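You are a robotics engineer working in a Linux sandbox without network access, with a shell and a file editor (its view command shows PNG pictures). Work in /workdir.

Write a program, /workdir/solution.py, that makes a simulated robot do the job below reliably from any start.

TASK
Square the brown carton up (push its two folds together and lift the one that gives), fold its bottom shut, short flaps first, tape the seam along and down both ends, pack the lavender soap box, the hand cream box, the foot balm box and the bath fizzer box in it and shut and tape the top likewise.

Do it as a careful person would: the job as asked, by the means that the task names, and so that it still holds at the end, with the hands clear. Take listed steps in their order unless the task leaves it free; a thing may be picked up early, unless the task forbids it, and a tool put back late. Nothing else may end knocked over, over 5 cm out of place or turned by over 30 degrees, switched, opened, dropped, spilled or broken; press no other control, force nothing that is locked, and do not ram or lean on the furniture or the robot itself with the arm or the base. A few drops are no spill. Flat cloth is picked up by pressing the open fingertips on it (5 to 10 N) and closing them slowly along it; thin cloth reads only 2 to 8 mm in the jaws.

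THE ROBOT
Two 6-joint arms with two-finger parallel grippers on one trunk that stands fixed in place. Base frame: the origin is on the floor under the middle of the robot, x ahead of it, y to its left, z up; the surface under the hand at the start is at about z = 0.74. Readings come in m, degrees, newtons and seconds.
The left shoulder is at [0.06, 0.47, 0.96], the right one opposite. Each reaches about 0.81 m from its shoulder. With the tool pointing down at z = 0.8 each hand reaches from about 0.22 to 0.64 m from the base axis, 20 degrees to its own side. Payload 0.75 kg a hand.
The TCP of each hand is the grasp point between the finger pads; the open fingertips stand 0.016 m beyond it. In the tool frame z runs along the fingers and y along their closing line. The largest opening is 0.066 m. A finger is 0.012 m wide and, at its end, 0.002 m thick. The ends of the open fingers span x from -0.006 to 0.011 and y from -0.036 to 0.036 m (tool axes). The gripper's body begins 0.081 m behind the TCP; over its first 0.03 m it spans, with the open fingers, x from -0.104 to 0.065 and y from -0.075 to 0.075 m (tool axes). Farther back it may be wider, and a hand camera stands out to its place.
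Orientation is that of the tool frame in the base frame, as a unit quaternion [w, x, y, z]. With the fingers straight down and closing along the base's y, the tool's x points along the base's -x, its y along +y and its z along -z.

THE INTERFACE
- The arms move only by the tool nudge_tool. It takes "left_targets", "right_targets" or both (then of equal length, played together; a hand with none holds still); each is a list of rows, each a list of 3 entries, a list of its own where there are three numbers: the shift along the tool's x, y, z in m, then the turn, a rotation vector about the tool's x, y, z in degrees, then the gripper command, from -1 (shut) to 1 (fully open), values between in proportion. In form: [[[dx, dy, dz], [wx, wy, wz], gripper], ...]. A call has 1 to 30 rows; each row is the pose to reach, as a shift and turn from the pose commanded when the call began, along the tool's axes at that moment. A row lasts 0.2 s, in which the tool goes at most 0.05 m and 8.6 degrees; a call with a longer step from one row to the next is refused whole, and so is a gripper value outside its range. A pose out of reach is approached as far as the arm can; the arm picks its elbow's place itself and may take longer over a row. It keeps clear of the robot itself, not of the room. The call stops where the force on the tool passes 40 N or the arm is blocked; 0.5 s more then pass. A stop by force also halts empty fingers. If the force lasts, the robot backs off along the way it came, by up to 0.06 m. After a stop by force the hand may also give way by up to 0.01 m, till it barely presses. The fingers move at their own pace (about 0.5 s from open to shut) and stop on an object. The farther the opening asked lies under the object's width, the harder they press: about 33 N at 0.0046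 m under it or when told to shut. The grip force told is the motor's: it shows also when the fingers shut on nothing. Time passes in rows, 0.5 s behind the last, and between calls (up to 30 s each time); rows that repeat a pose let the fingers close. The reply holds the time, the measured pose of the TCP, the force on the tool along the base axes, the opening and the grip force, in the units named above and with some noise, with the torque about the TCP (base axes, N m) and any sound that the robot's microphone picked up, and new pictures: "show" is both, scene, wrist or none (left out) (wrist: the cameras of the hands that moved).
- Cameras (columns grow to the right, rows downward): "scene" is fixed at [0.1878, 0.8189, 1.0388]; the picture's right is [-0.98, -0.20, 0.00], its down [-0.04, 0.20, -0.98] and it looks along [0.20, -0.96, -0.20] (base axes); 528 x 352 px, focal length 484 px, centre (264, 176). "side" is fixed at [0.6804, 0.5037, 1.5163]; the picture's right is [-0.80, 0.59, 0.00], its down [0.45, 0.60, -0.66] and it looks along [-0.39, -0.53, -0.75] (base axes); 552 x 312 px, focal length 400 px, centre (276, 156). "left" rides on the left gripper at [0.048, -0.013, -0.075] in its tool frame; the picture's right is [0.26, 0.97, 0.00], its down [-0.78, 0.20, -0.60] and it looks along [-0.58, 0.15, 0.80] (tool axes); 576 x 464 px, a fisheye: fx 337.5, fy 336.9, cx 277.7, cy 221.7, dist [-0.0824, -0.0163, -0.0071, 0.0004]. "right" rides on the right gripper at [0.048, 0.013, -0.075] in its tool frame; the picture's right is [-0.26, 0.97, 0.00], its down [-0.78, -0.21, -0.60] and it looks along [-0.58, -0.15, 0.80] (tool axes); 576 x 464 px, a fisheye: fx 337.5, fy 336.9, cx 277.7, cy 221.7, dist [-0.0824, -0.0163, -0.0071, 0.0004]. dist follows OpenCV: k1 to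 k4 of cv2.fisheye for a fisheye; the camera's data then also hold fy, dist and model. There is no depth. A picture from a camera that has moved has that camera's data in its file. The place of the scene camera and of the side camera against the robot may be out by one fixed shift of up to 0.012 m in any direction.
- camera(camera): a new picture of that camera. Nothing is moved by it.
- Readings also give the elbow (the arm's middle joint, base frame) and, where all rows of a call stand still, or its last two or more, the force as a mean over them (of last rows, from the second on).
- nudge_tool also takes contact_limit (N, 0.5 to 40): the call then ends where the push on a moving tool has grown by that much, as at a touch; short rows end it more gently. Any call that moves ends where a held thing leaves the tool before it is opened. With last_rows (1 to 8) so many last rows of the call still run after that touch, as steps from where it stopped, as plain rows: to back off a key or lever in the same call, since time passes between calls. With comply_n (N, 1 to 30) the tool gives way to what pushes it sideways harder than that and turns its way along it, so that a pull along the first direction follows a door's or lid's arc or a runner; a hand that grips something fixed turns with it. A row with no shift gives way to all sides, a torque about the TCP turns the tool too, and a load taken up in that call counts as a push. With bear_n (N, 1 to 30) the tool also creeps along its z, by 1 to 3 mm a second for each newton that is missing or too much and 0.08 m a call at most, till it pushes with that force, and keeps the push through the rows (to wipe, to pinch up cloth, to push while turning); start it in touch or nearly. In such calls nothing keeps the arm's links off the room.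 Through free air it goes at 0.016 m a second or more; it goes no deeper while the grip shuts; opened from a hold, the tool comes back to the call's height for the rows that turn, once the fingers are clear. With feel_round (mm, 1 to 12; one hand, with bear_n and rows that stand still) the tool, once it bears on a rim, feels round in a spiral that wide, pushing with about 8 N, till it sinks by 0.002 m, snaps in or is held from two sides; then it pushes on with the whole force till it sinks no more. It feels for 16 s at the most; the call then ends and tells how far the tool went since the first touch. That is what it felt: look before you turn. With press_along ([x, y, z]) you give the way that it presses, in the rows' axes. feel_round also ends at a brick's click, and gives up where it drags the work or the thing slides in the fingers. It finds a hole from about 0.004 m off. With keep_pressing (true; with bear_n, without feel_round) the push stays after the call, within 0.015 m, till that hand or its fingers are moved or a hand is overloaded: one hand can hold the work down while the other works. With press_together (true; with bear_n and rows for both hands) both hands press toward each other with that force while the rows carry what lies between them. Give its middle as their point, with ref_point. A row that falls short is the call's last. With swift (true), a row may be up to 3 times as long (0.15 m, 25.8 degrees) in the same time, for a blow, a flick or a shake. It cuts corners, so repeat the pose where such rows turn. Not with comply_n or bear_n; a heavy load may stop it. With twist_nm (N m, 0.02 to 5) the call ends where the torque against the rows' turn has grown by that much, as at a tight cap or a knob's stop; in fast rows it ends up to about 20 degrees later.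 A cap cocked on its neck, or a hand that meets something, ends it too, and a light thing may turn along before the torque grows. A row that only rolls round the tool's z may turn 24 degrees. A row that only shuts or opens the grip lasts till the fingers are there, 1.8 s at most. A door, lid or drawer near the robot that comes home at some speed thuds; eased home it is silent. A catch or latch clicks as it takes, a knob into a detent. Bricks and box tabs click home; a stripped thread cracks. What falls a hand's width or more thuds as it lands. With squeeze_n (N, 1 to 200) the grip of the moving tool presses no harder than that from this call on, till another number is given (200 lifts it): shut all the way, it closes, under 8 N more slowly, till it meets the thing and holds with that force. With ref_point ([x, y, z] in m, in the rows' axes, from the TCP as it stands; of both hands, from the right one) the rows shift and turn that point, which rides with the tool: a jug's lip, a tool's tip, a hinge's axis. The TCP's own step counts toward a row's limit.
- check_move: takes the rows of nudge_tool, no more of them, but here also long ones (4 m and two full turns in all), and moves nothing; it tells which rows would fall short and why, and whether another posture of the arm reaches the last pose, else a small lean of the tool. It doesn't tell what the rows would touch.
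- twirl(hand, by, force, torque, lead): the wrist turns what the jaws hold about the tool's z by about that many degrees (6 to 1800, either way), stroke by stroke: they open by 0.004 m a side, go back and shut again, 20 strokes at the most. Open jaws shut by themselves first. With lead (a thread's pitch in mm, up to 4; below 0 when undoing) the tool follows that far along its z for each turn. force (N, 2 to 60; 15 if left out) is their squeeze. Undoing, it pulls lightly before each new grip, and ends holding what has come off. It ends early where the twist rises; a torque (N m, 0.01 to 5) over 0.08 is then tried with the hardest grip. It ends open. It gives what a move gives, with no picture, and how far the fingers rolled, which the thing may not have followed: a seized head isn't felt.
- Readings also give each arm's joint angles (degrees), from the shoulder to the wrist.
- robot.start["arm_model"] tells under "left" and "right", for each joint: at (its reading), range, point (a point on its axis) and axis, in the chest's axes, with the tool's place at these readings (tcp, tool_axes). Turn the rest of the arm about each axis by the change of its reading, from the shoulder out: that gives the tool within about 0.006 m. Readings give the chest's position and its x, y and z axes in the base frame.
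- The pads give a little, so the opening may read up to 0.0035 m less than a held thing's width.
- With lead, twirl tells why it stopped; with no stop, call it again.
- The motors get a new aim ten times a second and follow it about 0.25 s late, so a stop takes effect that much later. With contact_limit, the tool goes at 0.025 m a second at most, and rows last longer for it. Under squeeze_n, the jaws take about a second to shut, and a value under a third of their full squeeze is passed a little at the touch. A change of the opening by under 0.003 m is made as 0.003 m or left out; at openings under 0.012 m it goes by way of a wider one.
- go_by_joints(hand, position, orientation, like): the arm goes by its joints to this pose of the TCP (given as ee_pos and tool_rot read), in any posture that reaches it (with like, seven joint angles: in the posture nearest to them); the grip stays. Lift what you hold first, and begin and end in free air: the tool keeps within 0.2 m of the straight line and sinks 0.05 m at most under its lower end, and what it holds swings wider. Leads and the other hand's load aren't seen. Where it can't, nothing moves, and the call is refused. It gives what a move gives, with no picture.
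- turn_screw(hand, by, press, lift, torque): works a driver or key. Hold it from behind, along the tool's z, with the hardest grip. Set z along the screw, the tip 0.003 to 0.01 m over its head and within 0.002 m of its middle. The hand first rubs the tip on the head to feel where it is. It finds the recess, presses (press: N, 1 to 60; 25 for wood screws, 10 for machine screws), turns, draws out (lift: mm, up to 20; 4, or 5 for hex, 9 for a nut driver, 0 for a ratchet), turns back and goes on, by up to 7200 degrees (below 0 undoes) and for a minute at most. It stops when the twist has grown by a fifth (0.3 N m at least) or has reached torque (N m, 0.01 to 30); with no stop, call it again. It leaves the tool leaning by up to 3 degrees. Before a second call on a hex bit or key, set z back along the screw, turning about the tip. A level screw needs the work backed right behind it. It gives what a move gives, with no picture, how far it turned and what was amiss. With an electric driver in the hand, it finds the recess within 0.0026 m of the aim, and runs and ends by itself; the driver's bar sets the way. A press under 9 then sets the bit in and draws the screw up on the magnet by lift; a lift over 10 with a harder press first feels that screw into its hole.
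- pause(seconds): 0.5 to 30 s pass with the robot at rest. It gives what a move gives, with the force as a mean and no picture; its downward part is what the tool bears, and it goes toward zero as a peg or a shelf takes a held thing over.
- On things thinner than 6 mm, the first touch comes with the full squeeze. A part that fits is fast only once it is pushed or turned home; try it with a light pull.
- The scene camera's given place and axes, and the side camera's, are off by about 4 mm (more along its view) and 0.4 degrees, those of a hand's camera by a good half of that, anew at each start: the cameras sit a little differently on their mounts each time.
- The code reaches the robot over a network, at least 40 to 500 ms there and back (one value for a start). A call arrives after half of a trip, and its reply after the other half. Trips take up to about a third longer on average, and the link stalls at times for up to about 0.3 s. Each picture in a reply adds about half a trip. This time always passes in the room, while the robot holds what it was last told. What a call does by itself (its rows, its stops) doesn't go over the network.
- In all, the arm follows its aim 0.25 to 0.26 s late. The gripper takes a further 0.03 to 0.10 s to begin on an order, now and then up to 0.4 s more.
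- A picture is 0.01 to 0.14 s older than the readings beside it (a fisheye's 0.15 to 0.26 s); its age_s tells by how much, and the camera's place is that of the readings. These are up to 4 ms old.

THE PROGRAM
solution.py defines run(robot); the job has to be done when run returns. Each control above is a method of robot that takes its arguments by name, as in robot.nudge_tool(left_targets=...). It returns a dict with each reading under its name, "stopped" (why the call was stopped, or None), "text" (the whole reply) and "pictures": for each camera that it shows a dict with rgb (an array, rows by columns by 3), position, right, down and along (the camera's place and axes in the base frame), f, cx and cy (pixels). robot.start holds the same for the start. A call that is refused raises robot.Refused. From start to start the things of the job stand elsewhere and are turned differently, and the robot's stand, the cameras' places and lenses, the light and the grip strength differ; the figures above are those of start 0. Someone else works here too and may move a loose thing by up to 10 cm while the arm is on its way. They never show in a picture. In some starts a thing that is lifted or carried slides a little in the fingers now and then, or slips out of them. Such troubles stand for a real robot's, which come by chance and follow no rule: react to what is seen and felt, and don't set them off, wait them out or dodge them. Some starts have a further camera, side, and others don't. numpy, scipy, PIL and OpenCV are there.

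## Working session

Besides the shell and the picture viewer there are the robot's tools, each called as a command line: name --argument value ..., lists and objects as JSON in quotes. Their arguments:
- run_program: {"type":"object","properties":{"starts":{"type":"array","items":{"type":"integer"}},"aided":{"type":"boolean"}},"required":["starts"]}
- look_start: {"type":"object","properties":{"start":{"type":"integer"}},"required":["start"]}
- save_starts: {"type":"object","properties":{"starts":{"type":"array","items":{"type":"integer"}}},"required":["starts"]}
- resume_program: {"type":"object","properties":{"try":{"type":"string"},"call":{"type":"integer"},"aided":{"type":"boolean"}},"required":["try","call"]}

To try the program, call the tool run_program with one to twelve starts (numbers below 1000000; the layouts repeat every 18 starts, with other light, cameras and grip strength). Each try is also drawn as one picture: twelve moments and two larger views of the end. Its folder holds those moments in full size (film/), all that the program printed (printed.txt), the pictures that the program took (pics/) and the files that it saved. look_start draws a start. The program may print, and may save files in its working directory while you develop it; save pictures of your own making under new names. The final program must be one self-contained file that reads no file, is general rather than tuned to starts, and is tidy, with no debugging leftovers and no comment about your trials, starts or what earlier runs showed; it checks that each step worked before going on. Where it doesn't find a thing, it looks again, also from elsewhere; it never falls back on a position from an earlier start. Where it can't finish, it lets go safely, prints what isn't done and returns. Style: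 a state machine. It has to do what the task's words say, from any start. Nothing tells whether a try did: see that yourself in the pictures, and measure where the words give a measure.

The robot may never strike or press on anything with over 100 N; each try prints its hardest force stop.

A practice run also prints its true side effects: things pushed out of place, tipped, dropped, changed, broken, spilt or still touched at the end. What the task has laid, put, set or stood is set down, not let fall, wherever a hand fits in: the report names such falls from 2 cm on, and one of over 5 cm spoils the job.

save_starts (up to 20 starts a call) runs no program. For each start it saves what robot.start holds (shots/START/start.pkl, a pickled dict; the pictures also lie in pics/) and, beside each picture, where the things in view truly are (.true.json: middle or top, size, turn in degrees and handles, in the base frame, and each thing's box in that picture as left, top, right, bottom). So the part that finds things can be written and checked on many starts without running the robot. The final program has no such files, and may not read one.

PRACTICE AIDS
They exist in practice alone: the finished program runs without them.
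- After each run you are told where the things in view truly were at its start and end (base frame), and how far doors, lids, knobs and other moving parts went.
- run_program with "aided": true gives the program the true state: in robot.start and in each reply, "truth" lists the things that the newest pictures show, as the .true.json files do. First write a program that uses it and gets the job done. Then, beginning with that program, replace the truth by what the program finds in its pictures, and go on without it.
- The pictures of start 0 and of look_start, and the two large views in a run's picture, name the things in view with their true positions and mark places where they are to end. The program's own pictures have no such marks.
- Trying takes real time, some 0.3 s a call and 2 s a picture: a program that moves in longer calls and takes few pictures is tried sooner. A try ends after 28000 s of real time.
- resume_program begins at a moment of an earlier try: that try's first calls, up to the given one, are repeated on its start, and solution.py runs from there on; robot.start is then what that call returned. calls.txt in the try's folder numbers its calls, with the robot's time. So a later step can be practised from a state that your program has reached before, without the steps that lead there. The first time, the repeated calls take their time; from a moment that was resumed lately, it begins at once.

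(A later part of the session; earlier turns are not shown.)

```bash
cd /workdir && cat src/10_geometry.py src/20_motion.py
```

```text
import re
from itertools import groupby

import cv2
import numpy as np
from scipy.ndimage import map_coordinates
from scipy.optimize import least_squares, minimize
from scipy.spatial import cKDTree
from scipy.spatial.transform import Rotation

TABLE = 0.74
HANDS = ("left", "right")


class Trouble(Exception):
    """A step did not work and cannot be put right where it stands."""


# ---------------------------------------------------------------- geometry

def vec(*values):
    return np.array(values, float)


def unit(v):
    return v / np.linalg.norm(v, axis=-1, keepdims=True)


def wrap(angle):
    return (angle + 180) % 360 - 180


def cos_sin(angle):
    return np.cos(np.radians(angle)), np.sin(np.radians(angle))


def rot_x(angle):
    c, s = cos_sin(angle)
    return np.array([[1, 0, 0], [0, c, -s], [0, s, c]])


def rot_y(angle):
    c, s = cos_sin(angle)
    return np.array([[c, 0, s], [0, 1, 0], [-s, 0, c]])


def rot_z(angle):
    c, s = cos_sin(angle)
    return np.array([[c, -s, 0], [s, c, 0], [0, 0, 1]])


def from_rotvec(v):
    return Rotation.from_rotvec(v, degrees=True).as_matrix()


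def to_rotvec(R):
    return Rotation.from_matrix(R).as_rotvec(degrees=True)


class Pose:
    """A rigid placement. pose @ pose composes, pose @ points maps points."""

    def __init__(self, p=(0, 0, 0), R=None):
        self.p = np.array(p, float)
        self.R = np.eye(3) if R is None else R

    def __matmul__(self, other):
        if isinstance(other, Pose):
            return Pose(self.p + self.R @ other.p, self.R @ other.R)
        return self.p + np.asarray(other, float) @ self.R.T

    def inv(self):
        return Pose(-self.R.T @ self.p, self.R.T)

    def shifted(self, *shift):
        return Pose(self.p + np.ravel(shift), self.R)

    def toward(self, other, t):
        return Pose(self.p + t * (other.p - self.p), self.R @ from_rotvec(t * to_rotvec(self.R.T @ other.R)))

    def gap(self, other):
        """Distance and angle to another pose."""
        return np.linalg.norm(other.p - self.p), np.linalg.norm(to_rotvec(self.R.T @ other.R))

    @property
    def yaw(self):
        return np.degrees(np.arctan2(self.R[1, 0], self.R[0, 0]))


def on_table(x, y, yaw):
    return Pose((x, y, TABLE), rot_z(yaw))


def aim(heading, tilt=0.0, roll=0.0):
    """Tool axes: fingers tilted from straight down toward a heading, then rolled about themselves."""
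    return rot_z(heading) @ rot_y(-tilt) @ np.diag([-1.0, 1, -1]) @ rot_z(roll)


def placed(point, R, at):
    """The tool pose that brings a point of the tool to a place."""
    return Pose(np.array(at, float) - R @ np.array(point, float), R)


# -------------------------------------------------------------- kinematics

SHOULDER = {"left": vec(0.06, 0.47, 0.96), "right": vec(0.06, -0.47, 0.96)}
JOINT_SIGN = {"left": vec(-1, 1, 1, -1, 1, -1), "right": vec(1, 1, 1, 1, 1, 1)}
JOINT_RANGE = np.array([[-175, 175], [-104, 70], [2, 178], [-175, 175], [-105, 126], [-175, 175]], float)
UPPER_ARM, FOREARM, HAND = vec(0.06, 0, 0.3), 0.3, 0.2


def links(hand, q):
    """Elbow, wrist and tool pose at these joint angles."""
    elbow = SHOULDER[hand] + rot_z(q[0]) @ rot_y(q[1]) @ UPPER_ARM
    forearm = rot_z(q[0]) @ rot_y(q[1] + q[2])
    wrist = elbow + FOREARM * forearm[:, 2]
    R = forearm @ rot_z(q[3]) @ rot_y(q[4]) @ rot_z(q[5])
    return elbow, wrist, Pose(wrist + HAND * R[:, 2], R)


def forward(hand, q):
    return links(hand, q)[2]


def inverse(hand, pose, near=None):
    """Joint angles for a tool pose, in the posture nearest to `near`; None if out of reach."""
    w = pose.p - HAND * pose.R[:, 2] - SHOULDER[hand]
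    upper, span = np.linalg.norm(UPPER_ARM), np.linalg.norm(w)
    if not 0.05 < span < upper + FOREARM - 1e-3:
        return None
    crook = np.arctan2(UPPER_ARM[0], UPPER_ARM[2])
    at_shoulder = np.arccos((upper ** 2 + span ** 2 - FOREARM ** 2) / (2 * upper * span))
    at_elbow = np.arccos((upper ** 2 + FOREARM ** 2 - span ** 2) / (2 * upper * FOREARM))
    arm = np.degrees([np.arctan2(w[1], w[0]),
                      np.arctan2(np.hypot(w[0], w[1]), w[2]) - at_shoulder - crook,
                      np.pi - at_elbow + crook])
    M = (rot_z(arm[0]) @ rot_y(arm[1] + arm[2])).T @ pose.R
    wrist = np.degrees([np.arctan2(M[1, 2], M[0, 2]), np.arccos(np.clip(M[2, 2], -1, 1)), np.arctan2(M[2, 1], -M[2, 0])])
    if near is None:
        return np.r_[arm, wrist]
    postures = [np.r_[arm, near[3:] + wrap(x - near[3:])] for x in (wrist, wrist * (1, -1, 1) + (180, 0, 180))]
    return min(postures, key=lambda q: np.abs(q - near).sum())


def joint_margin(q):
    """Degrees left to the nearest joint stop."""
    return -99.0 if q is None else min((q - JOINT_RANGE[:, 0]).min(), (JOINT_RANGE[:, 1] - q).min())


def gravity_load(hand, q):
    """The arm's own weight as torque about the shoulder and the elbow."""
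    elbow, wrist, tool = links(hand, q)
    out = vec(*cos_sin(q[0]), 0)
    masses = [(0.8, (SHOULDER[hand] + elbow) / 2), (0.7, (elbow + wrist) / 2), (0.9, wrist + 0.08 * tool.R[:, 2])]
    return (9.8 * sum(m * (c - SHOULDER[hand]) @ out for m, c in masses),
            9.8 * sum(m * (c - elbow) @ out for m, c in masses[1:]))


# ------------------------------------------------------------------ motion

ROW_TIME, ROW_SHIFT, ROW_TURN = 0.2, 0.04, 6.5
STRAIGHT_WRIST = 14
OPEN, SHUT = 0.066, 0.0
FINGERTIP = vec(0.004, 0, 0.016)
JOINT_STIFFNESS = vec(1.25, 4.0, 3.5, 0.7, 1.5, 0.5)  # N m a degree


class Arm:
    """One arm. Poses are true ones; `errors` tells how the motors' readings differ from them."""

    def __init__(self, hand, reply):
        self.hand = hand
        self.errors = np.zeros(15)
        self.reply = reply
        self.sent = self.read_pose()
        self.opening = OPEN
        self.load = np.zeros((0, 3))
        self.trim = np.zeros(6)
        self.drift = np.zeros(6)
        self.q = self.joints()

    def read_pose(self):
        w, x, y, z = self.reply[self.hand + "_tool_rot"]
        return Pose(self.reply[self.hand + "_ee_pos"], Rotation.from_quat([x, y, z, w]).as_matrix())

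    def read_joints(self):
        told = np.delete(self.reply[self.hand + "_joint angles"], 2) * JOINT_SIGN[self.hand]
        q = inverse(self.hand, self.read_pose(), told)
        return q if q is not None and np.abs(q - told).max() < 1 else told

    def joints(self):
        return self.read_joints() + self.errors[:6]

    def place(self, q):
        return forward(self.hand, q).shifted(self.errors[6:9])

    def solve(self, pose, near=None):
        return inverse(self.hand, pose.shifted(-self.errors[6:9]), near)

    @property
    def pose(self):
        """Where the tool is."""
        return self.place(self.joints())

    @property
    def target(self):
        """Where the tool was last asked to be."""
        return self.place(self.q)

    @property
    def width(self):
        return self.reply[self.hand + "_width"]

    @property
    def force(self):
        return np.array(self.reply[self.hand + "_ft_force"])

    def pushing(self, pose, force, point=FINGERTIP):
        """The pose to ask for so that the soft joints, held at `pose`, push with this force at a point of the tool."""
        q = self.solve(pose, self.q)
        if q is None:
            return pose
        slopes = np.array([self.place(q + e) @ point - pose @ point for e in 0.01 * np.eye(6)]) / np.radians(0.01)
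        return self.place(q + slopes @ force / JOINT_STIFFNESS)

    def lag(self, q):
        """How far the joints are expected to rest from their command, by weight and friction."""
        shoulder, elbow = gravity_load(self.hand, q)
        sag = vec(0, 0.09 * shoulder - 0.05, -0.07 * elbow, 0.3, 0.2, -0.1)
        friction = vec(0.05, 0.15 + 0.05 * abs(shoulder), 0.2, 0.1, 0.15, 0.1)
        return sag - friction * self.drift

    def command(self, q):
        """The pose to send so that the joints come to q."""
        self.drift = np.clip(self.drift + (q - self.q) / 0.25, -1, 1)
        self.q = q
        return forward(self.hand, q - self.errors[:6] - self.lag(q) + self.trim)

    def astray(self):
        """Whether the tool is farther from its command than soft joints can explain."""
        distance, angle = self.read_pose().gap(self.sent)
        return distance > 0.07 or angle > 14

    def halted(self, sent):
        """Take over the pose at which a call was stopped."""
        self.sent = sent
        q = inverse(self.hand, sent, self.read_joints())
        q = (self.read_joints() if q is None else q) + self.errors[:6] - self.trim
        self.q = q + self.lag(q)


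class Rig:
    """The two arms and their cameras."""

    def __init__(self, robot):
        self.robot = robot
        self.arms = {hand: Arm(hand, robot.start) for hand in HANDS}
        self.left, self.right = self.arms["left"], self.arms["right"]
        self.mounts = {hand: self.arms[hand].read_pose().inv() @ camera_pose(robot.start["pictures"][hand])
                       for hand in HANDS}

    def call(self, name, **arguments):
        reply = getattr(self.robot, name)(**arguments)
        for arm in self.arms.values():
            if arm.hand + "_ee_pos" in reply:
                arm.reply = reply
        return reply

    def wait(self, seconds=0.5):
        self.call("pause", seconds=seconds)

    def look(self, hand):
        """A picture from a hand's camera."""
        arm = self.arms[hand]
        picture = self.call("camera", camera=hand)["pictures"][hand]
        return View(picture, hand, arm.read_joints(), arm.read_pose().inv() @ camera_pose(picture), arm.errors)

    def play(self, tracks, **options):
        """Run rows of (joints, opening) for one or both hands. Returns why it stopped, or None."""
        count = len(next(iter(tracks.values())))
        for first in range(0, count, 24):
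            rows, sent = {}, {}
            for hand, track in tracks.items():
                arm, part = self.arms[hand], track[first:first + 24]
                sent[hand] = [arm.sent] + [arm.command(q) for q, _ in part]
                steps = [arm.sent.inv() @ pose for pose in sent[hand][1:]]
                rows[hand + "_targets"] = [[s.p.tolist(), to_rotvec(s.R).tolist(), float(np.clip(2 * w / OPEN - 1, -1, 1))]
                                           for s, (_, w) in zip(steps, part)]
                arm.sent, arm.opening = sent[hand][-1], part[-1][1]
            reply = self.call("nudge_tool", **rows, **options)
            stopped = reply["stopped"]
            if not stopped and any(self.arms[hand].astray() for hand in tracks):
                stopped = "a row fell short"
            if stopped:
                for hand in tracks:
                    self.arms[hand].halted(self.stopped_at(self.arms[hand], sent[hand], reply["text"]))
                return stopped
        return None

    @staticmethod
    def stopped_at(arm, poses, text):
        """The commanded pose after a stop: the measured one, or the point on the rows' line nearest to it."""
        here = arm.read_pose()
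        row = re.search(r"in row (\d+)", text)
        if "on the row's line" not in text or not row:
            return here
        poses, nearest = poses[:int(row.group(1)) + 1], []
        for a, b in zip(poses, poses[1:]):
            step = b.p - a.p
            nearest.append(a.toward(b, np.clip((here.p - a.p) @ step / (step @ step + 1e-12), 0, 1)))
        return min(nearest, key=lambda pose: np.linalg.norm(pose.p - here.p))

    def move(self, left=None, right=None, speed=0.12, turn=30.0, hold=0, opening=None, **options):
        """Straight lines through poses (one, or a list) for one or both hands, in step with each other."""
        paths = {hand: path if isinstance(path, list) else [path]
                 for hand, path in zip(HANDS, (left, right)) if path is not None}
        tracks = {hand: [] for hand in paths}
        last = {hand: self.arms[hand].target for hand in paths}
        for k in range(max(map(len, paths.values()))):
            goal = {hand: path[min(k, len(path) - 1)] for hand, path in paths.items()}
            distance, angle = np.max([last[hand].gap(goal[hand]) for hand in paths], axis=0)
            count = max(1, int(np.ceil(max(distance / min(speed * ROW_TIME, ROW_SHIFT * 0.8),
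                                           angle / min(turn * ROW_TIME, ROW_TURN)) - 1e-3)))
            for hand, track in tracks.items():
                arm = self.arms[hand]
                for i in range(count):
                    q = arm.solve(last[hand].toward(goal[hand], (i + 1) / count), track[-1][0] if track else arm.q)
                    if joint_margin(q - arm.errors[:6] if q is not None else None) < 0:
                        raise Trouble(f"the {hand} hand cannot reach {np.round(goal[hand].p, 3)}")
                    track.append((q, arm.opening if opening is None else opening))
            last = goal
        return self.play({hand: track + track[-1:] * hold for hand, track in tracks.items()}, **options)

    def swing(self, hand, postures, pace=1.0):
        """Go by the joints through these postures. Rows cannot be trusted near a straight wrist, so that is skipped."""
        arm, track = self.arms[hand], []
        last = arm.q
        for q in postures:
            fine = [arm.place(last + (q - last) * t) for t in np.linspace(0, 1, 9)]
            distance, angle = 8 * np.max([a.gap(b) for a, b in zip(fine, fine[1:])], axis=0)
            count = int(np.ceil(max(distance / (ROW_SHIFT * 0.8), angle / ROW_TURN, np.abs(q - last).max() / 8, 1) / pace))
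            track += [last + (q - last) * (i + 1) / count for i in range(count)]
            last = q
        for straight, part in groupby(track, lambda q: abs(q[4] - arm.errors[4]) < STRAIGHT_WRIST):
            part = list(part)
            stopped = (self.jump(hand, part[-1]) if straight or abs(arm.q[4] - arm.errors[4]) < 4
                       else self.play({hand: [(q, arm.opening) for q in part]}))
            if stopped:
                return stopped
        return None

    def grip(self, hand, opening, hold=4, **options):
        return self.play({hand: [(self.arms[hand].q, opening)] * hold}, **options)

    def settle(self, *hands, within=0.0015):
        """In free air: trim the command till the tool rests where it was asked to."""
        for _ in range(4):
            off = [self.arms[hand] for hand in hands]
            off = [arm for arm in off if np.any(np.array(arm.pose.gap(arm.target)) > (within, 0.7))]
            if not off:
                return
            for arm in off:
                arm.trim = np.clip(arm.trim + 0.8 * (arm.q - arm.joints()), -2.5, 2.5)
            self.play({arm.hand: [(arm.q, arm.opening)] * 2 for arm in off})

    def jump(self, hand, q):
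        """In free air: let the robot go to a posture near by. This also makes the commanded pose known again."""
        arm = self.arms[hand]
        arm.trim = np.zeros(6)
        arm.sent = arm.command(q)
        x, y, z, w = Rotation.from_matrix(arm.sent.R).as_quat()
        like = np.insert((q - arm.errors[:6]) * JOINT_SIGN[hand], 2, 0)
        reply = self.call("go_by_joints", hand=hand, position=arm.sent.p.tolist(),
                          orientation=[float(v) for v in (w, x, y, z)], like=like.tolist())
        if reply["stopped"] or np.abs(arm.joints() - q).max() > 10:
            arm.halted(arm.read_pose())
            return reply["stopped"] or "the arm took another posture"
        return None
```

```bash
cd /workdir && cat src/25_space.py src/30_camera.py src/40_flat.py src/50_views.py src/80_job.py
```

```text
# --------------------------------------------------------------- free space

def block_points(low, high, spacing=0.025):
    """Points on the faces of a block."""
    axes = [np.linspace(a, b, 2 + int((b - a) / spacing)) for a, b in zip(low, high)]
    points = np.stack(np.meshgrid(*axes), -1).reshape(-1, 3)
    return points[np.any((points == low) | (points == high), axis=1)]


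class Block:
    """An obstacle: a block between two corners in a frame."""

    def __init__(self, frame, low, high):
        self.to_local, self.low, self.high = frame.inv(), np.array(low, float), np.array(high, float)

    def distance(self, points):
        local = self.to_local @ points
        beyond = np.maximum(self.low - local, local - self.high)
        return (np.linalg.norm(np.maximum(beyond, 0), axis=-1) + np.minimum(beyond.max(-1), 0)).min()


TABLE_TOP = Block(Pose(), (-1, -2, 0), (2, 2, TABLE))
STAND = Block(Pose(), (-0.4, -0.62, 0), (0.165, 0.62, 0.83))
HAND_BODY = np.vstack([block_points(*corners) for corners in (
    ((-0.017, -0.075, -0.1), (0.026, 0.075, -0.072)), ((0.03, -0.022, -0.085), (0.065, 0.022, -0.065)),
    ((-0.104, -0.03, -0.125), (-0.05, 0.03, -0.083)), ((-0.035, -0.035, -0.2), (0.035, 0.035, -0.1)))])


def hand_points(opening):
    """Points on a hand with its fingers this far apart, in the tool frame."""
    finger = [(x, side * (opening / 2 + y), z)
              for t in np.linspace(0, 1, 4) for x in (-0.002 - 0.023 * t, 0.010 + 0.022 * t)
              for y in (0, 0.002 + 0.022 * t) for z in [0.016 - 0.066 * t] for side in (-1, 1)]
    return np.vstack([finger, HAND_BODY])


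def limb_points(arm, q):
    """Points on the middle line of the upper arm and the forearm."""
    elbow, wrist, _ = links(arm.hand, q)
    t = np.linspace(0, 1, 8)[:, None]
    return np.vstack([SHOULDER[arm.hand] + t[3:] * (elbow - SHOULDER[arm.hand]), elbow + t * (wrist - elbow)])


class Space:
    """What one arm, with what it carries, has to keep clear of."""

    def __init__(self, arm, blocks, other=None, load=None):
        self.arm, self.blocks = arm, blocks
        self.points = hand_points(arm.opening)
        if load is not None:
            self.points = np.vstack([self.points, load])
        self.other = other and (cKDTree(other.target @ np.vstack([hand_points(other.opening), other.load])),
                                cKDTree(limb_points(other, other.q)))

    def room(self, q):
        """The least distance to anything at these joint angles."""
        if joint_margin(q) < 6:
            return -1.0
        hand, limbs = self.arm.place(q) @ self.points, limb_points(self.arm, q)
        gaps = [min(block.distance(hand), block.distance(limbs) - 0.035) for block in self.blocks]
        gaps.append(np.hypot(*(hand[hand[:, 2] < 1.05] - SHOULDER[self.arm.hand])[:, :2].T).min(initial=1) - 0.09)
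        gaps.append(np.linalg.norm(hand[::4, None] - limbs[None, :4], axis=-1).min() - 0.05)
        if self.other:
            for tree, thick in zip(self.other, (0.015, 0.05)):
                gaps += [tree.query(hand)[0].min() - thick, tree.query(limbs)[0].min() - thick - 0.035]
        return min(gaps)

    def passable(self, a, b, margins):
        """Whether the way by the joints from a to b keeps margins that may be less near its two ends."""
        count = 2 + int(np.abs(b - a).max() / 3)
        for t in sorted(np.linspace(0, 1, count), key=lambda t: abs(t - 0.5)):
            steps = np.array([t, 1 - t]) * (count - 1)
            if self.room(a + t * (b - a)) < min(0.025, *(np.array(margins) + 0.002 * steps)):
                return False
        return True

    def route(self, goal):
        """Postures that lead to the goal, or None."""
        arm, start = self.arm, self.arm.q
        first, last = self.room(start) - 0.003, self.room(goal) - 0.003

        def raised(q, height):
            return arm.solve(arm.place(q).shifted(0, 0, height), q)

        rng = np.random.default_rng(0)
        ways = [[]] + [[raised(start, a), raised(goal, b)] for a in (0, 0.05, 0.12, 0.2) for b in (0, 0.05, 0.12, 0.2)]
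        ways += [[raised(start, rng.choice([0, 0.06])), (start + goal) / 2 + rng.normal(0, 22, 6) - (0, 20, 0, 0, 0, 0),
                  raised(goal, rng.choice([0, 0.06]))] for _ in range(150)]
        for way in ways:
            if any(q is None for q in way):
                continue
            stops = [start] + [q for q in way if min(np.abs(q - start).max(), np.abs(q - goal).max()) > 0.5] + [goal]
            margins = [first] + [0.025] * (len(stops) - 2) + [last]
            if all(self.room(q) > 0.025 for q in stops[1:-1]) and all(
                    self.passable(*stops[i:i + 2], margins[i:i + 2]) for i in range(len(stops) - 1)):
                return stops[1:]
        return None


def postures_along(arm, poses, near):
    """The joint angles through a row of poses, or None where they leave the range or come near a straight wrist."""
    track = []
    for pose in poses:
        near = arm.solve(pose, near)
        if joint_margin(near) < 6 or abs(near[4]) < 12 or near[2] < 22 or (track and np.abs(near - track[-1]).max() > 60):
            return None
        track.append(near)
    return track


def best_posture(arm, poses):
    """The posture at the first of these poses from which all of them can be run through; None if there is none."""
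    q = arm.solve(poses[0])
    if q is None:
        return None
    flipped = np.r_[q[:3], wrap(q[3] + 180), -q[4], wrap(q[5] + 180)]
    tracks = [track for track in (postures_along(arm, poses, near) for near in (q, flipped)) if track]
    return min(tracks, key=lambda track: np.abs(np.array(track)[:, 3]).max())[0] if tracks else None


# ----------------------------------------------------------------- cameras

def camera_pose(picture):
    axes = np.array([picture["right"], picture["down"], picture["along"]]).T
    return Pose(picture["position"], Rotation.from_matrix(axes).as_matrix())


def true_camera(hand, joints, mount, errors):
    """A hand camera's place, from the joints as read and the arm's errors."""
    tool = forward(hand, joints + errors[:6]).shifted(errors[6:9])
    return tool @ Pose(mount.p + errors[9:12], from_rotvec(errors[12:15]) @ mount.R)


class View:
    """A picture from a hand's fisheye camera, with the place it was taken from."""

    def __init__(self, picture, hand, joints, mount, errors):
        self.rgb = np.asarray(picture["rgb"])
        self.focal = vec(picture["f"], picture["fy"])
        self.centre = vec(picture["cx"], picture["cy"])
        self.dist = np.array(picture["dist"], float)
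        self.hand, self.joints, self.mount = hand, joints, mount
        self.pose = true_camera(hand, joints, mount, errors)
        self.clear = self.unobstructed()

    def bend(self, angle):
        t = np.minimum(angle, 1.25) ** 2
        k = self.dist
        return 1 + t * (k[0] + t * (k[1] + t * (k[2] + t * k[3])))

    def project(self, points, pose=None):
        q = (pose or self.pose).inv() @ points
        radius = np.hypot(q[..., 0], q[..., 1]) + 1e-12
        angle = np.arctan2(radius, q[..., 2])
        return self.centre + self.focal * q[..., :2] * (angle * self.bend(angle) / radius)[..., None]

    def rays(self, pixels):
        q = (np.asarray(pixels, float) - self.centre) / self.focal
        radius = np.linalg.norm(q, axis=-1) + 1e-12
        angle = radius
        for _ in range(10):
            angle = radius / self.bend(angle)
        local = np.concatenate([q * (np.sin(angle) / radius)[..., None], np.cos(angle)[..., None]], -1)
        return local @ self.pose.R.T

    def unobstructed(self):
        """1 where the picture shows the room, 0 on the open fingers and outside the lens's circle."""
        mask = np.zeros(self.rgb.shape[:2], np.uint8)
        cv2.circle(mask, tuple(int(v) for v in self.centre), 305, 1, -1)
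        for side in (-1, 1):
            outline = [(x, side * y, z) for x, y, z in FINGER_CORNERS]
            hull = cv2.convexHull(self.project(outline, self.mount).astype(np.int32))
            cv2.fillConvexPoly(mask, hull, 0)
            cv2.polylines(mask, [hull], True, 0, 26)
        mask[:2] = mask[-2:] = mask[:, :2] = mask[:, -2:] = 0
        return mask

    def sample(self, image, points, pose=None):
        """An image's values at a grid of points in the room."""
        pixels = self.project(points, pose).astype(np.float32)
        return cv2.remap(image, pixels[..., 0], pixels[..., 1], cv2.INTER_LINEAR)


FINGER_CORNERS = [(-0.003, 0.033, 0.016), (0.009, 0.033, 0.016), (0.009, 0.036, 0.016), (-0.003, 0.036, 0.016),
                  (-0.024, 0.034, -0.05), (0.032, 0.036, -0.045), (0.032, 0.058, -0.045), (-0.024, 0.058, -0.05),
                  (0.02, 0.058, -0.07), (-0.017, 0.058, -0.075), (-0.017, 0.038, -0.075)]


def plan_grid(frame, xs, ys, height):
    """Points of a level grid in a frame; rows follow y, columns x."""
    x, y = np.meshgrid(xs, ys)
    return frame @ np.stack([x, y, np.full_like(x, height)], -1)


def find_edges(view, image, points, outward, span, pose=None):
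    """For points on a model's edges, the strongest fall of the image across each edge, within span pixels."""
    along = np.cross(outward, vec(0, 0, 1))
    pixels = view.project(points, pose)
    tangent = unit(view.project(points + 0.001 * along, pose) - pixels)
    normal = np.stack([tangent[:, 1], -tangent[:, 0]], 1)
    normal *= np.sign(((view.project(points + 0.001 * outward, pose) - pixels) * normal).sum(1))[:, None]
    steps = np.arange(-span, span + 0.01, 0.5)
    lines = pixels[:, None] + steps[None, :, None] * normal[:, None]
    values = map_coordinates(image, [lines[..., 1], lines[..., 0]], order=1)
    seen = map_coordinates(view.clear, [lines[..., 1], lines[..., 0]], order=0).min(1) > 0
    fall = values[:, :-4] - values[:, 4:]
    best = fall.argmax(1)
    inner, rows = np.clip(best, 1, fall.shape[1] - 2), np.arange(len(points))
    a, b, c = (fall[rows, inner + k] for k in (-1, 0, 1))
    offset = steps[inner + 2] + 0.5 * np.clip(0.5 * (a - c) / np.minimum(a - 2 * b + c, -1e-6), -1, 1)
    return pixels + offset[:, None] * normal, normal, seen & (best == inner) & (b > 12)


# --------------------------------------------------------- the flat carton
# Its frame lies on the table under the middle of the front wall, which faces down. x runs from the near fold
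# (front wall to left wall) to the far fold (right wall to back wall); the bottom flaps lie toward -y.

LENGTH, WIDTH, HEIGHT, FLAP, BOARD = 0.2, 0.14, 0.101, 0.07, 0.0035
NEAR_FOLD, FAR_FOLD, FLAT_TOP = -0.1, 0.239, 0.0125
FLAT_MIDDLE = vec(0.0695, 0, FLAT_TOP)


def flat_edges():
    """Points on the upper layer's edges, their outward normals, and which of them lie on the slots."""
    lines = [((-0.1, -0.042), (-0.1, 0.042), (-1, 0), False), ((0.239, -0.046), (0.239, 0.046), (1, 0), False)]
    for s in (1, -1):
        lines += [((-0.09, s * 0.1175), (0.03, s * 0.1175), (0, s), False),
                  ((0.048, s * 0.121), (0.23, s * 0.121), (0, s), False),
                  ((-0.097, s * 0.056), (-0.097, s * 0.112), (-1, 0), False),
                  ((0.236, s * 0.056), (0.236, s * 0.115), (1, 0), False),
                  ((0.0364, s * 0.056), (0.0364, s * 0.112), (1, 0), True),
                  ((0.0418, s * 0.056), (0.0418, s * 0.115), (-1, 0), True)]
    points, outward, slot = [], [], []
    for a, b, normal, is_slot in lines:
        for x, y in np.linspace(a, b, int(np.hypot(b[0] - a[0], b[1] - a[1]) / 0.006)):
            points.append((x, y, np.interp(x, (-0.1, 0.039), (0.0075, FLAT_TOP))))
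            outward.append((*normal, 0))
            slot.append(is_slot)
    return np.array(points), np.array(outward, float), np.array(slot)


def card_mask(rgb):
    """1 on what has the colour of lit card."""
    r, g, b = cv2.GaussianBlur(rgb, (0, 0), 1.0).astype(np.float32).transpose(2, 0, 1)
    return ((r > 95) & (r > g - 6) & (r - b > 0.1 * r) & (g > 0.68 * r) & (b > 0.33 * r)).astype(np.float32)


def flat_guesses(view, middle=None):
    """The best matches of the flat carton's outline on the table, in its two senses."""
    step, reach = 0.005, 0.42 if middle is None else 0.31
    centre = on_table(*((0.4, -0.2) if middle is None else middle[:2]), 0)
    axis = np.arange(-reach, reach, step)
    grid = plan_grid(centre, axis, axis, FLAT_TOP)
    evidence = view.sample((2 * card_mask(view.rgb) - 1) * view.clear, grid)
    x, y = np.meshgrid(*[np.arange(-46, 47) * step] * 2)
    best = (-np.inf, None)
    for yaw in range(-180, 0, 3):
        c, s = cos_sin(yaw)
        outside = np.maximum(np.abs(c * x + s * y) - 0.168, np.abs(c * y - s * x) - 0.12)
        kernel = (0.5 * (outside < 0) + 0.5 * (np.abs(outside + 0.0125) < 0.0125) - (np.abs(outside - 0.0125) < 0.0125))
        score = cv2.filter2D(evidence, -1, kernel.astype(np.float32), borderType=cv2.BORDER_CONSTANT)
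        if score.max() > best[0]:
            best = (score.max(), grid[np.unravel_index(score.argmax(), score.shape)], yaw)
    return [on_table(*best[1][:2], best[2] + turn) @ Pose((-FLAT_MIDDLE[0], 0, 0)) for turn in (0, 180)]


def camera_over_flat(view, guess):
    """Fit the camera to the flat carton's edges. Returns its pose in the carton's frame and the edge points that fit."""
    points, outward, slot = flat_edges()
    image = cv2.GaussianBlur(view.rgb[..., 0].astype(np.float32), (0, 0), 0.7)
    start, x = guess.inv() @ view.pose, np.zeros(6)

    def pose(x):
        return Pose(start.p + x[3:], from_rotvec(x[:3]) @ start.R)

    def misfit(x):
        across = ((view.project(points[used], pose(x)) - found[used]) * normal[used]).sum(1)
        return np.r_[across, x[:3] / 6, x[3:] / 0.03]

    for span in (20, 14, 8, 8, 4, 3, 3):
        found, normal, used = find_edges(view, image, points, outward, span, pose(x))
        used &= ~slot | (span < 6)
        x = least_squares(misfit, x, loss="soft_l1", f_scale=span / 8, max_nfev=12).x
    fits = np.zeros(len(points), bool)
    fits[used] = np.abs(misfit(x)[:-6]) < 1.2
    return pose(x), fits


def sight_flat(view, middle=None):
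    """The camera's pose in the flat carton's frame, or None where the picture doesn't show enough of it."""
    _, outward, slot = flat_edges()
    seen = [camera_over_flat(view, guess) for guess in flat_guesses(view, middle)]
    pose, fits = max(seen, key=lambda s: s[1].sum() + 3 * s[1][slot].sum())
    sides = [(fits & ~slot & (outward @ n > 0.5)).sum() for n in ((1, 0, 0), (-1, 0, 0), (0, 1, 0), (0, -1, 0))]
    return pose if fits.sum() > 85 and fits[slot].sum() > 8 and sorted(sides)[1] > 6 else None


# ------------------------------------------------------------- calibration

ERROR_SPREAD = vec(0.6, 0.6, 0.6, 4, 4, 4, 0.015, 0.015, 0.015, 0.003, 0.003, 0.003, 0.3, 0.3, 0.3)
USUAL_POSTURE = {"left": vec(-50, 25, 85, 0, 70, -50), "right": vec(35, 20, 95, 0, 65, 35)}


def fit_errors(sightings):
    """Both arms' errors from (view, camera in the carton's frame, number of the carton's place).

    Returns the errors by hand, the carton's places and each sighting's misfit."""
    numbers = sorted({n for _, _, n in sightings})

    def unpack(x):
        errors = {hand: x[15 * i:15 * i + 15] * ERROR_SPREAD for i, hand in enumerate(HANDS)}
        return errors, {n: on_table(*x[30 + 3 * i:33 + 3 * i] * (0.01, 0.01, 1)) for i, n in enumerate(numbers)}

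    def misfit(x):
        errors, places = unpack(x)
        rows = []
        for view, camera, n in sightings:
            told = places[n].inv() @ true_camera(view.hand, view.joints, view.mount, errors[view.hand])
            off = told @ camera.inv()
            rows += [(off @ FLAT_MIDDLE - FLAT_MIDDLE) / 0.0008, to_rotvec(off.R) / 0.2]
        for hand, q in USUAL_POSTURE.items():
            rows.append((forward(hand, q + errors[hand][:6]).p + errors[hand][6:9] - forward(hand, q).p) / 0.005)
        return np.concatenate(rows + [x[:30]])

    first = [next(view.pose @ camera.inv() for view, camera, k in sightings if k == n) for n in numbers]
    x = np.r_[np.zeros(30), np.ravel([(*100 * place.p[:2], place.yaw) for place in first])]
    for loss in ("linear", "soft_l1"):
        x = least_squares(misfit, x, loss=loss, f_scale=2.0, max_nfev=8).x
    return *unpack(x), np.linalg.norm(misfit(x)[:6 * len(sightings)].reshape(-1, 6), axis=1)


# Points that bound a hand, in its tool frame.
HAND_OUTLINE = np.array([(x, y, z) for x, ys, z in (
    (0.003, (-0.037, 0.037), 0.016), (-0.025, (-0.058, 0.058), -0.05), (0.032, (-0.058, 0.058), -0.05),
    (-0.017, (-0.075, 0.075), -0.08), (0.026, (-0.075, 0.075), -0.08), (0.065, (-0.03, 0.03), -0.065),
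    (-0.104, (-0.035, 0.035), -0.083), (-0.104, (-0.035, 0.035), -0.125), (0.035, (-0.04, 0.04), -0.2),
    (-0.035, (-0.04, 0.04), -0.2)) for y in ys])


def in_free_air(arm, q, floor=TABLE + 0.09):
    """Whether the hand is well above the low things, in front of the leaflet and clear of the robot's stand."""
    x, y, z = (arm.place(q) @ HAND_OUTLINE).T
    across = y if arm.hand == "right" else -y
    return (joint_margin(q) > 8 and z.min() > floor and (x - 0.5 * (z - 0.83)).max() < 0.56
            and not np.any((x < 0.21) & (z < 0.92)) and x.min() > 0.1 and across.max() < 0.22)


def free_between(arm, a, b):
    return all(in_free_air(arm, a + (b - a) * t) for t in np.linspace(0, 1, 12)[1:])


def viewing_postures(arm, view, flat, count, rng):
    """Postures, drawn at random, from which the hand's camera sees most of the flat carton."""
    edges, found = flat @ flat_edges()[0][::6], []
    for _ in range(60 * count):
        R = aim(rng.uniform(-180, 180), rng.uniform(0, 80), rng.uniform(-180, 180))
        sight = R @ view.mount.R[:, 2]
        if sight[2] > -0.6:
            continue
        pose = placed(view.mount.p, R, flat @ FLAT_MIDDLE - sight * rng.uniform(0.2, 0.34) + rng.uniform(-0.03, 0.03, 3))
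        q = arm.solve(pose)
        if q is None or q[2] < 35 or not 20 < q[4] < 112 or abs(q[3]) > 85 or not in_free_air(arm, q):
            continue
        column, row = view.project(edges, pose @ view.mount).T
        if map_coordinates(view.clear, [row, column], order=0).mean() > 0.62:
            found.append(q)
            if len(found) == count:
                break
    return found


def telling_tour(arm, view, postures, count):
    """Those of the postures that tell most about the arm's errors, in an order that can be travelled."""
    def slopes(q):
        exact = true_camera(arm.hand, q, view.mount, np.zeros(15))
        off = [true_camera(arm.hand, q, view.mount, e) @ exact.inv() for e in 0.01 * np.diag(ERROR_SPREAD)]
        middle = exact @ vec(0, 0, 0.27)
        return 100 * np.array([np.r_[(o @ middle - middle) / 0.0008, to_rotvec(o.R) / 0.2] for o in off])

    gains = [s @ s.T for s in map(slopes, postures)]
    known, last, tour = np.eye(15), arm.q, []
    for _ in range(count):
        worth = [np.linalg.slogdet(known + g)[1] - np.abs(q - last).max() / 300 for g, q in zip(gains, postures)]
        best = next((i for i in np.argsort(worth)[::-1] if free_between(arm, last, postures[i])), None)
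        if best is None:
            break
        known, last = known + gains.pop(best), postures.pop(best)
        tour.append(last)
    return tour


def fit_with_shove(sightings):
    """Fit the errors; where they don't fit, allow for the carton having been moved once between two sightings."""
    fit = fit_errors([(view, camera, 0) for view, camera in sightings])
    if np.sort(fit[2])[-2] > 8 or fit[2][-1] > 8:
        seen = [true_camera(v.hand, v.joints, v.mount, np.zeros(15)) @ camera.inv() for v, camera in sightings]
        jumps = [np.linalg.norm(a @ FLAT_MIDDLE - b @ FLAT_MIDDLE) + 0.1 * np.radians(abs(wrap(a.yaw - b.yaw)))
                 for a, b in zip(seen, seen[1:])]
        for cut in np.argsort(jumps)[::-1][:4]:
            other = fit_errors([(view, camera, int(i > cut)) for i, (view, camera) in enumerate(sightings)])
            if np.minimum(other[2], 20).sum() < 0.75 * np.minimum(fit[2], 20).sum():
                fit = other
    errors, places, misfit = fit
    return errors, places[max(places)], misfit


# ----------------------------------------------------------------- the job

OTHER = {"left": "right", "right": "left"}
PARKED = {"left": Pose((0.30, 0.42, 1.06), aim(0)), "right": Pose((0.30, -0.45, 1.06), aim(0))}


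class Job(Rig):
    """The state machine. Each state is a method that returns the name of the next one."""

    def __init__(self, robot):
        super().__init__(robot)
        self.flat = None
        self.things = {}

    def step(self, state):
        print(state.replace("_", " "))
        return getattr(self, state)()

    def blocks(self, *without):
        return [TABLE_TOP, STAND] + [block for name, blocks in self.things.items() if name not in without for block in blocks]

    def space(self, hand, *without):
        return Space(self.arms[hand], self.blocks(*without), self.arms[OTHER[hand]], self.arms[hand].load)

    def go(self, hand, poses, *without):
        """Bring a hand round all obstacles to the first of these poses, in a posture that reaches the others too."""
        poses = poses if isinstance(poses, list) else [poses]
        goal = best_posture(self.arms[hand], poses)
        route = goal is not None and self.space(hand, *without).route(goal)
        if not route:
            raise Trouble(f"the {hand} hand finds no way to {np.round(poses[0].p, 3)}")
        if self.swing(hand, route + [goal]):
            raise Trouble(f"the {hand} hand met something on its way")

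    def calibrate(self):
        """Look at the flat carton from many postures to learn how far the motors' readings are out."""
        rng, sightings = np.random.default_rng(0), []
        self.move(left=PARKED["left"], right=Pose((0.27, -0.2, 1.07), aim(0, -15)), speed=0.2)
        view = self.look("right")
        self.flat = flat_guesses(view)[0]
        for hand in ("right", "left"):
            arm = self.arms[hand]
            if hand == "left":
                view = self.look("left")
            for q in telling_tour(arm, view, viewing_postures(arm, view, self.flat, 70, rng), 9):
                self.swing(hand, [q, q, q])
                view = self.look(hand)
                camera = sight_flat(view, self.flat @ FLAT_MIDDLE)
                if camera is not None:
                    sightings.append((view, camera))
            self.swing(hand, [arm.solve(arm.target.shifted(0, 0, 0.0), arm.q), arm.solve(PARKED[hand])])
        errors, self.flat, misfit = fit_with_shove(sightings)
        print(len(sightings), np.round(misfit, 1))
        for hand, arm in self.arms.items():
            arm.q = arm.q + errors[hand][:6] - arm.errors[:6]
            arm.errors = errors[hand]
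        return "square"
```

```bash
cd /workdir && cat dev/gunlab.py dev/e18.py dev/e19.py; grep -n "def gun_at" -A8 dev/e7.py; grep -n "ROLLER" dev/e7.py | head -3; cat dev/fake.py; cat tmp/out.sh tmp/use.sh tmp/build.sh
```

```text
from lab import *
from e7 import gun_at, ROLLER
class Taper:
    def __init__(t,s,U): t.s=s; t.U=U; t.r=s.right; t.hold=s.hold; t.tip=s.hold.inv()@ROLLER; t.com=s.hold.inv()@vec(.02,0,.029); t.last=None; t.q=None
    def gun(t,x,z,psi): return gun_at(t.U@vec(x,0,z),t.U.yaw,psi)@t.hold
    def loaded(t,q,fx,fz):
        r=t.r; p=r.place(q); out=q.copy()
        for f,pt in ((vec(0,0,3.5),t.com),(t.U.R@vec(fx,0,fz),t.tip)):
            out=out+np.array([r.place(q+e)@pt-p@pt for e in .01*np.eye(6)])/np.radians(.01)@f/JOINT_STIFFNESS
        return out
    def start(t,*w): t.last=np.array(w,float); t.q=t.r.solve(t.gun(*w[:3]),t.r.q)
    def run(t,*ways,speed=.025,turn=12,hold=1,**k):
        r=t.r; track=[]
        for w in ways:
            w=np.array(w,float); d=np.abs(w-t.last); n=int(np.ceil(max(np.hypot(*d[:2])/speed/.2,d[2]/turn/.2,1)))
            for i in range(n):
                u=t.last+(w-t.last)*(i+1)/n; want=t.gun(*u[:3]); q0=t.q
                def res(q):
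                    p=r.place(q); return np.r_[(p@t.tip-want@t.tip)/.0003,to_rotvec(want.R.T@p.R)/3,(q-q0)/vec(30,30,30,2.5,30,30)]
                t.q=least_squares(res,q0).x; track.append((t.loaded(t.q,*u[3:]),r.opening))
            t.last=w
        return t.s.play({'right':track+track[-1:]*hold},**k)
    def S(t,tag,cams=('scene',)):
        s=t.s; st(s,tag); g=t.U.inv()@t.r.pose@t.hold.inv(); log('     roller',1e3*(g@ROLLER),'psi %.0f'%np.degrees(np.arctan2(g.R[0,0],-g.R[2,0])),'axis',g.R[:,2],np.round(t.q)); carton(s,cams,tag)
from lab import *
from e15 import upframe
from e14 import pinch_pose
def gun_hold():
    grasp=placed(vec(0.003,0,-.009),aim(0,0),vec(-.058,-.018,.029))
    pivot=Pose((-.057,-.018,.012))
    return grasp, pivot@Pose(R=rot_y(-28))@pivot.inv()@grasp
def run(robot):
    s,label=begin(robot); truth_things(s)
    box=s.box; s.things['carton']=[Block(box,(-.104,-.074,-.121),(.104,.074,.121))]
    s.move(left=s.left.target.shifted(-.02,.15,.05),right=s.right.target.shifted(0,0,.05),opening=.04)
    hold=box.inv()@pinch_pose(box,15)
    way=[Pose(box.p+(vec(.37,-.05,box.p[2])-box.p)*t+(0,0,.008*(0<t<1)),rot_z(wrap(-180-box.yaw)*t)@box.R) for t in np.linspace(0,1,7)]
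    s.go('right',[box@hold@Pose((0,0,-.04)),box@hold]+[b@hold for b in way]); s.settle('right')
    s.move(right=box@hold,speed=.05); s.grip('right',SHUT,4); s.move(right=[b@hold for b in way],speed=.08,turn=25,hold=1)
    s.grip('right',.04,3); s.move(right=s.right.target@Pose((0,0,-.06)),speed=.06); box=truth_box(s,expect=way[-1])
    s.things['carton']=[Block(box,(-.104,-.074,-.121),(.104,.074,.121))]
    U=upframe(box); y=U.yaw
    def long_(h,th,r,out=0.,f=0):
        sd=-1 if h=='left' else 1; c,sn=cos_sin(th)
        return s.arms[h].pushing(placed(FINGERTIP,aim(y-sd*90,42,0),U@vec(0,sd*(.07-r*sn+(.008+out)*c),r*c+(.0075+out)*sn)),-f*U.R@vec(0,sd*c,sn))
    def both(way,**k): s.move(*[[long_(h,*w) for w in way] for h in HANDS],**k)
    for h in HANDS: s.grip(h,SHUT,1); s.go(h,[long_(h,0,.055,.03),long_(h,90,.045)]); log(h,s.arms[h].q)
    s.settle(*HANDS)
    def T(tag): st(s,tag); truth_box(s,cams=('scene','side'))
    both([(0,.055),(15,.055,0,2),(35,.055,0,3)],speed=.04); T('35')
    both([(60,.05,0,5),(90,.045,0,8)],speed=.05); T('90')
    both([(90,.045,0,16)],speed=.05); s.wait(10); T('hard')
    both([(60,.05),(30,.055),(10,.06,.02)],speed=.06); s.move(*[s.arms[h].target.shifted(0,.05*sd,.06) for h,sd in zip(HANDS,(1,-1))]); T('back')
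    s.box=truth_box(s); snap(s,'tape')
from lab import *
from e15 import upframe
from e18 import gun_hold
from e7 import gun_at, ROLLER
GUN_POINTS=np.vstack([block_points(*c,.03) for c in (((-.154,-.03,.01),(-.03,-.007,.048)),((-.02,-.047,0),(.09,.063,.058)),((.09,-.063,0),(.154,-.025,.058)))])
def run(robot):
    s,label=begin(robot); truth_things(s)
    box=s.box; U=upframe(box); s.things['carton']=[Block(box,(-.104,-.074,-.1),(.104,.074,.121))]
    G=on_table(.47-.003,-.43-.008,0); grasp,hold=gun_hold(); T=G@grasp
    s.grip('right',OPEN,1); s.go('right',[T@Pose((0,0,-.08)),T]); s.settle('right')
    s.move(right=T,speed=.05); s.settle('right'); s.grip('right',SHUT,6); st(s,'gripped')
    s.move(right=T.shifted(0,0,.12),speed=.05,hold=2); st(s,'lifted'); s.wait(1); st(s)
    del s.things['tape gun']; s.right.load=hold.inv()@GUN_POINTS
    P=lambda x,z,psi:gun_at(U@vec(x,0,z),U.yaw,psi)@hold
    s.go('right',[P(-.15,-.03,-4),P(-.116,-.04,0),P(-.1,.016,-20)]); s.wait(); st(s,'ready'); log(s.right.q)
    s.settle('right'); st(s,'settled'); log(s.right.trim)
    RL=aim(-50,38,0)
    L=lambda x,z,f=0:s.left.pushing(placed(FINGERTIP,RL,U@vec(x,0,.007+z)),vec(0,0,-f))
    s.grip('left',OPEN,1); s.go('left',[L(.06,.07),L(.06,0)]); s.settle('left')
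    s.move(left=[L(.06,.03,3),L(.06,0,14)],speed=.04,hold=1); st(s,'held'); truth_box(s)
    pic(s,'left'); pic(s,'right'); log(s.robot.truth['tape gun']); g=s.right.pose@hold.inv(); log(g@vec(0,0,.029)+(.003,.008,0),g@vec(-.094,-.018,.029)+(.003,.008,0))
    s.hold=hold; snap(s,'stroke')
3:def gun_at(at,heading,alpha):
4-    t=vec(*cos_sin(heading),0); n=vec(0,0,-1); W=np.array([t,n,np.cross(t,n)]).T   # travel, into surface, left
5-    return placed(ROLLER,W@rot_z(90-alpha),at)
6-def gtruth(s,hold,tag=''):
7-    pic(s,'side',tag); t=s.robot.truth['tape gun']; G=s.right.pose@hold.inv()
8-    log('   gun',tag,'fresh' if 'tape gun' in s.robot.fresh else 'STALE',t,'\n      expected handle',G@vec(-.094,-.018,.029)+(.003,.008,0),'centre',G@vec(0,0,.029)+(.003,.008,0))
9-def run(robot):
10-    s,label=begin(robot); G=on_table(.47-.003,-.43-.008,0)
11-    hold=placed(vec(0.003,0,-.009),aim(0,0),vec(-.058,-.018,.029))   # tool in gun frame
2:ROLLER=vec(.1415,-.0505,.029)
5:    return placed(ROLLER,W@rot_z(90-alpha),at)
"""kinematic dry run: python3 dev/fake.py <module> <snap time prefix | startN>"""
import sys,glob,pickle,os,importlib
sys.dont_write_bytecode=True
sys.path.insert(0,'/workdir/dev')
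from sol import *
import lab
class Fake:
    class Refused(Exception): pass
    def __init__(s,which):
        base=pickle.load(open('/workdir/shots/%s/start.pkl'%(which[5:] if which.startswith('start') else 1),'rb')); s.pics=base['pictures']; s.truth=[]
        if which.startswith('start'):
            s.r=dict(base); j=Rig.__new__(Rig); j.arms={h:Arm(h,base) for h in HANDS}
        else:
            f=max(glob.glob('/workdir/snaps/%s_*'%which),key=os.path.getmtime); j,_,_,tr=pickle.load(open(f,'rb')); s.r=dict(j.arms['left'].reply); s.truth=list(tr.values())
        s.cmd={h:a.sent for h,a in j.arms.items()}; s.q={h:a.read_joints() for h,a in j.arms.items()}
        s.mount={h:Arm(h,base).read_pose().inv()@camera_pose(base['pictures'][h]) for h in HANDS}
        s.start=dict(s.r,truth=s.truth)
    def reply(s):
        for h in HANDS:
            x,y,z,w=Rotation.from_matrix(s.cmd[h].R).as_quat(); s.r[h+'_ee_pos']=s.cmd[h].p.tolist(); s.r[h+'_tool_rot']=[w,x,y,z]
            s.r[h+'_joint angles']=np.insert(s.q[h]*JOINT_SIGN[h],2,0).tolist()
        return dict(s.r,stopped=None,text='',pictures={})
    def nudge_tool(s,**kw):
        for h in HANDS:
            rows=kw.get(h+'_targets')
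            if not rows: continue
            assert len(rows)<=30
            p0=last=s.cmd[h]
            for sh,rv,g in rows:
                p=p0@Pose(sh,from_rotvec(rv)); d,a=last.gap(p)
                if d>.05 or a>8.6: raise s.Refused('step %.3f %.1f'%(d,a))
                q=inverse(h,p,s.q[h])
                if q is not None:
                    if np.abs(q-s.q[h]).max()>25: print('JOINT JUMP',h,np.round(s.q[h]),np.round(q))
                    s.q[h]=q
                last=p
            s.cmd[h]=last; s.r[h+'_width']=max((g+1)*.033,0); n=len(rows)
        s.r['time']+=.2*n+.7; return s.reply()
    def pause(s,seconds): s.r['time']+=seconds; return s.reply()
    def go_by_joints(s,hand,position,orientation,like=None):
        w,x,y,z=orientation; s.cmd[hand]=Pose(position,Rotation.from_quat([x,y,z,w]).as_matrix())
        s.q[hand]=inverse(hand,s.cmd[hand],np.delete(like,2)*JOINT_SIGN[hand]); return s.reply()
    def camera(s,camera):
        p=dict(s.pics.get(camera,s.pics['scene']))
        if camera in HANDS:
            c=s.cmd[camera]@s.mount[camera]; p.update(position=c.p,right=c.R[:,0],down=c.R[:,1],along=c.R[:,2])
        return dict(pictures={camera:p},text='',stopped=None,truth=s.truth)
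if __name__=='__main__':
    os.makedirs('/tmp/fake',exist_ok=True); os.chdir('/tmp/fake'); open('log.txt','w').close()
    lab.snap=lambda *a:None
    m=importlib.import_module(sys.argv[1]); m.snap=lab.snap
    f=Fake(sys.argv[2]); t0=f.r['time']; m.run(f); print('dry run ok, %.0f s'%(f.r['time']-t0))
#!/bin/bash
# out.sh cols scale [glob]: newest run's log and montage
d=$(ls -d /workdir/runs/* | sort | tail -1); cut -c1-${W:-190} $d/log.txt; python3 /workdir/tmp/mont.py /workdir/tmp/a.png $1 $2 $d/${3:-v_*.png}
#!/bin/bash
printf "import sys\nsys.dont_write_bytecode=True\nsys.path.insert(0,'/workdir/dev')\nfrom $1 import run\n" > /workdir/solution.py
#!/bin/bash
cd /workdir; cat src/*.py > dev/sol.py
```

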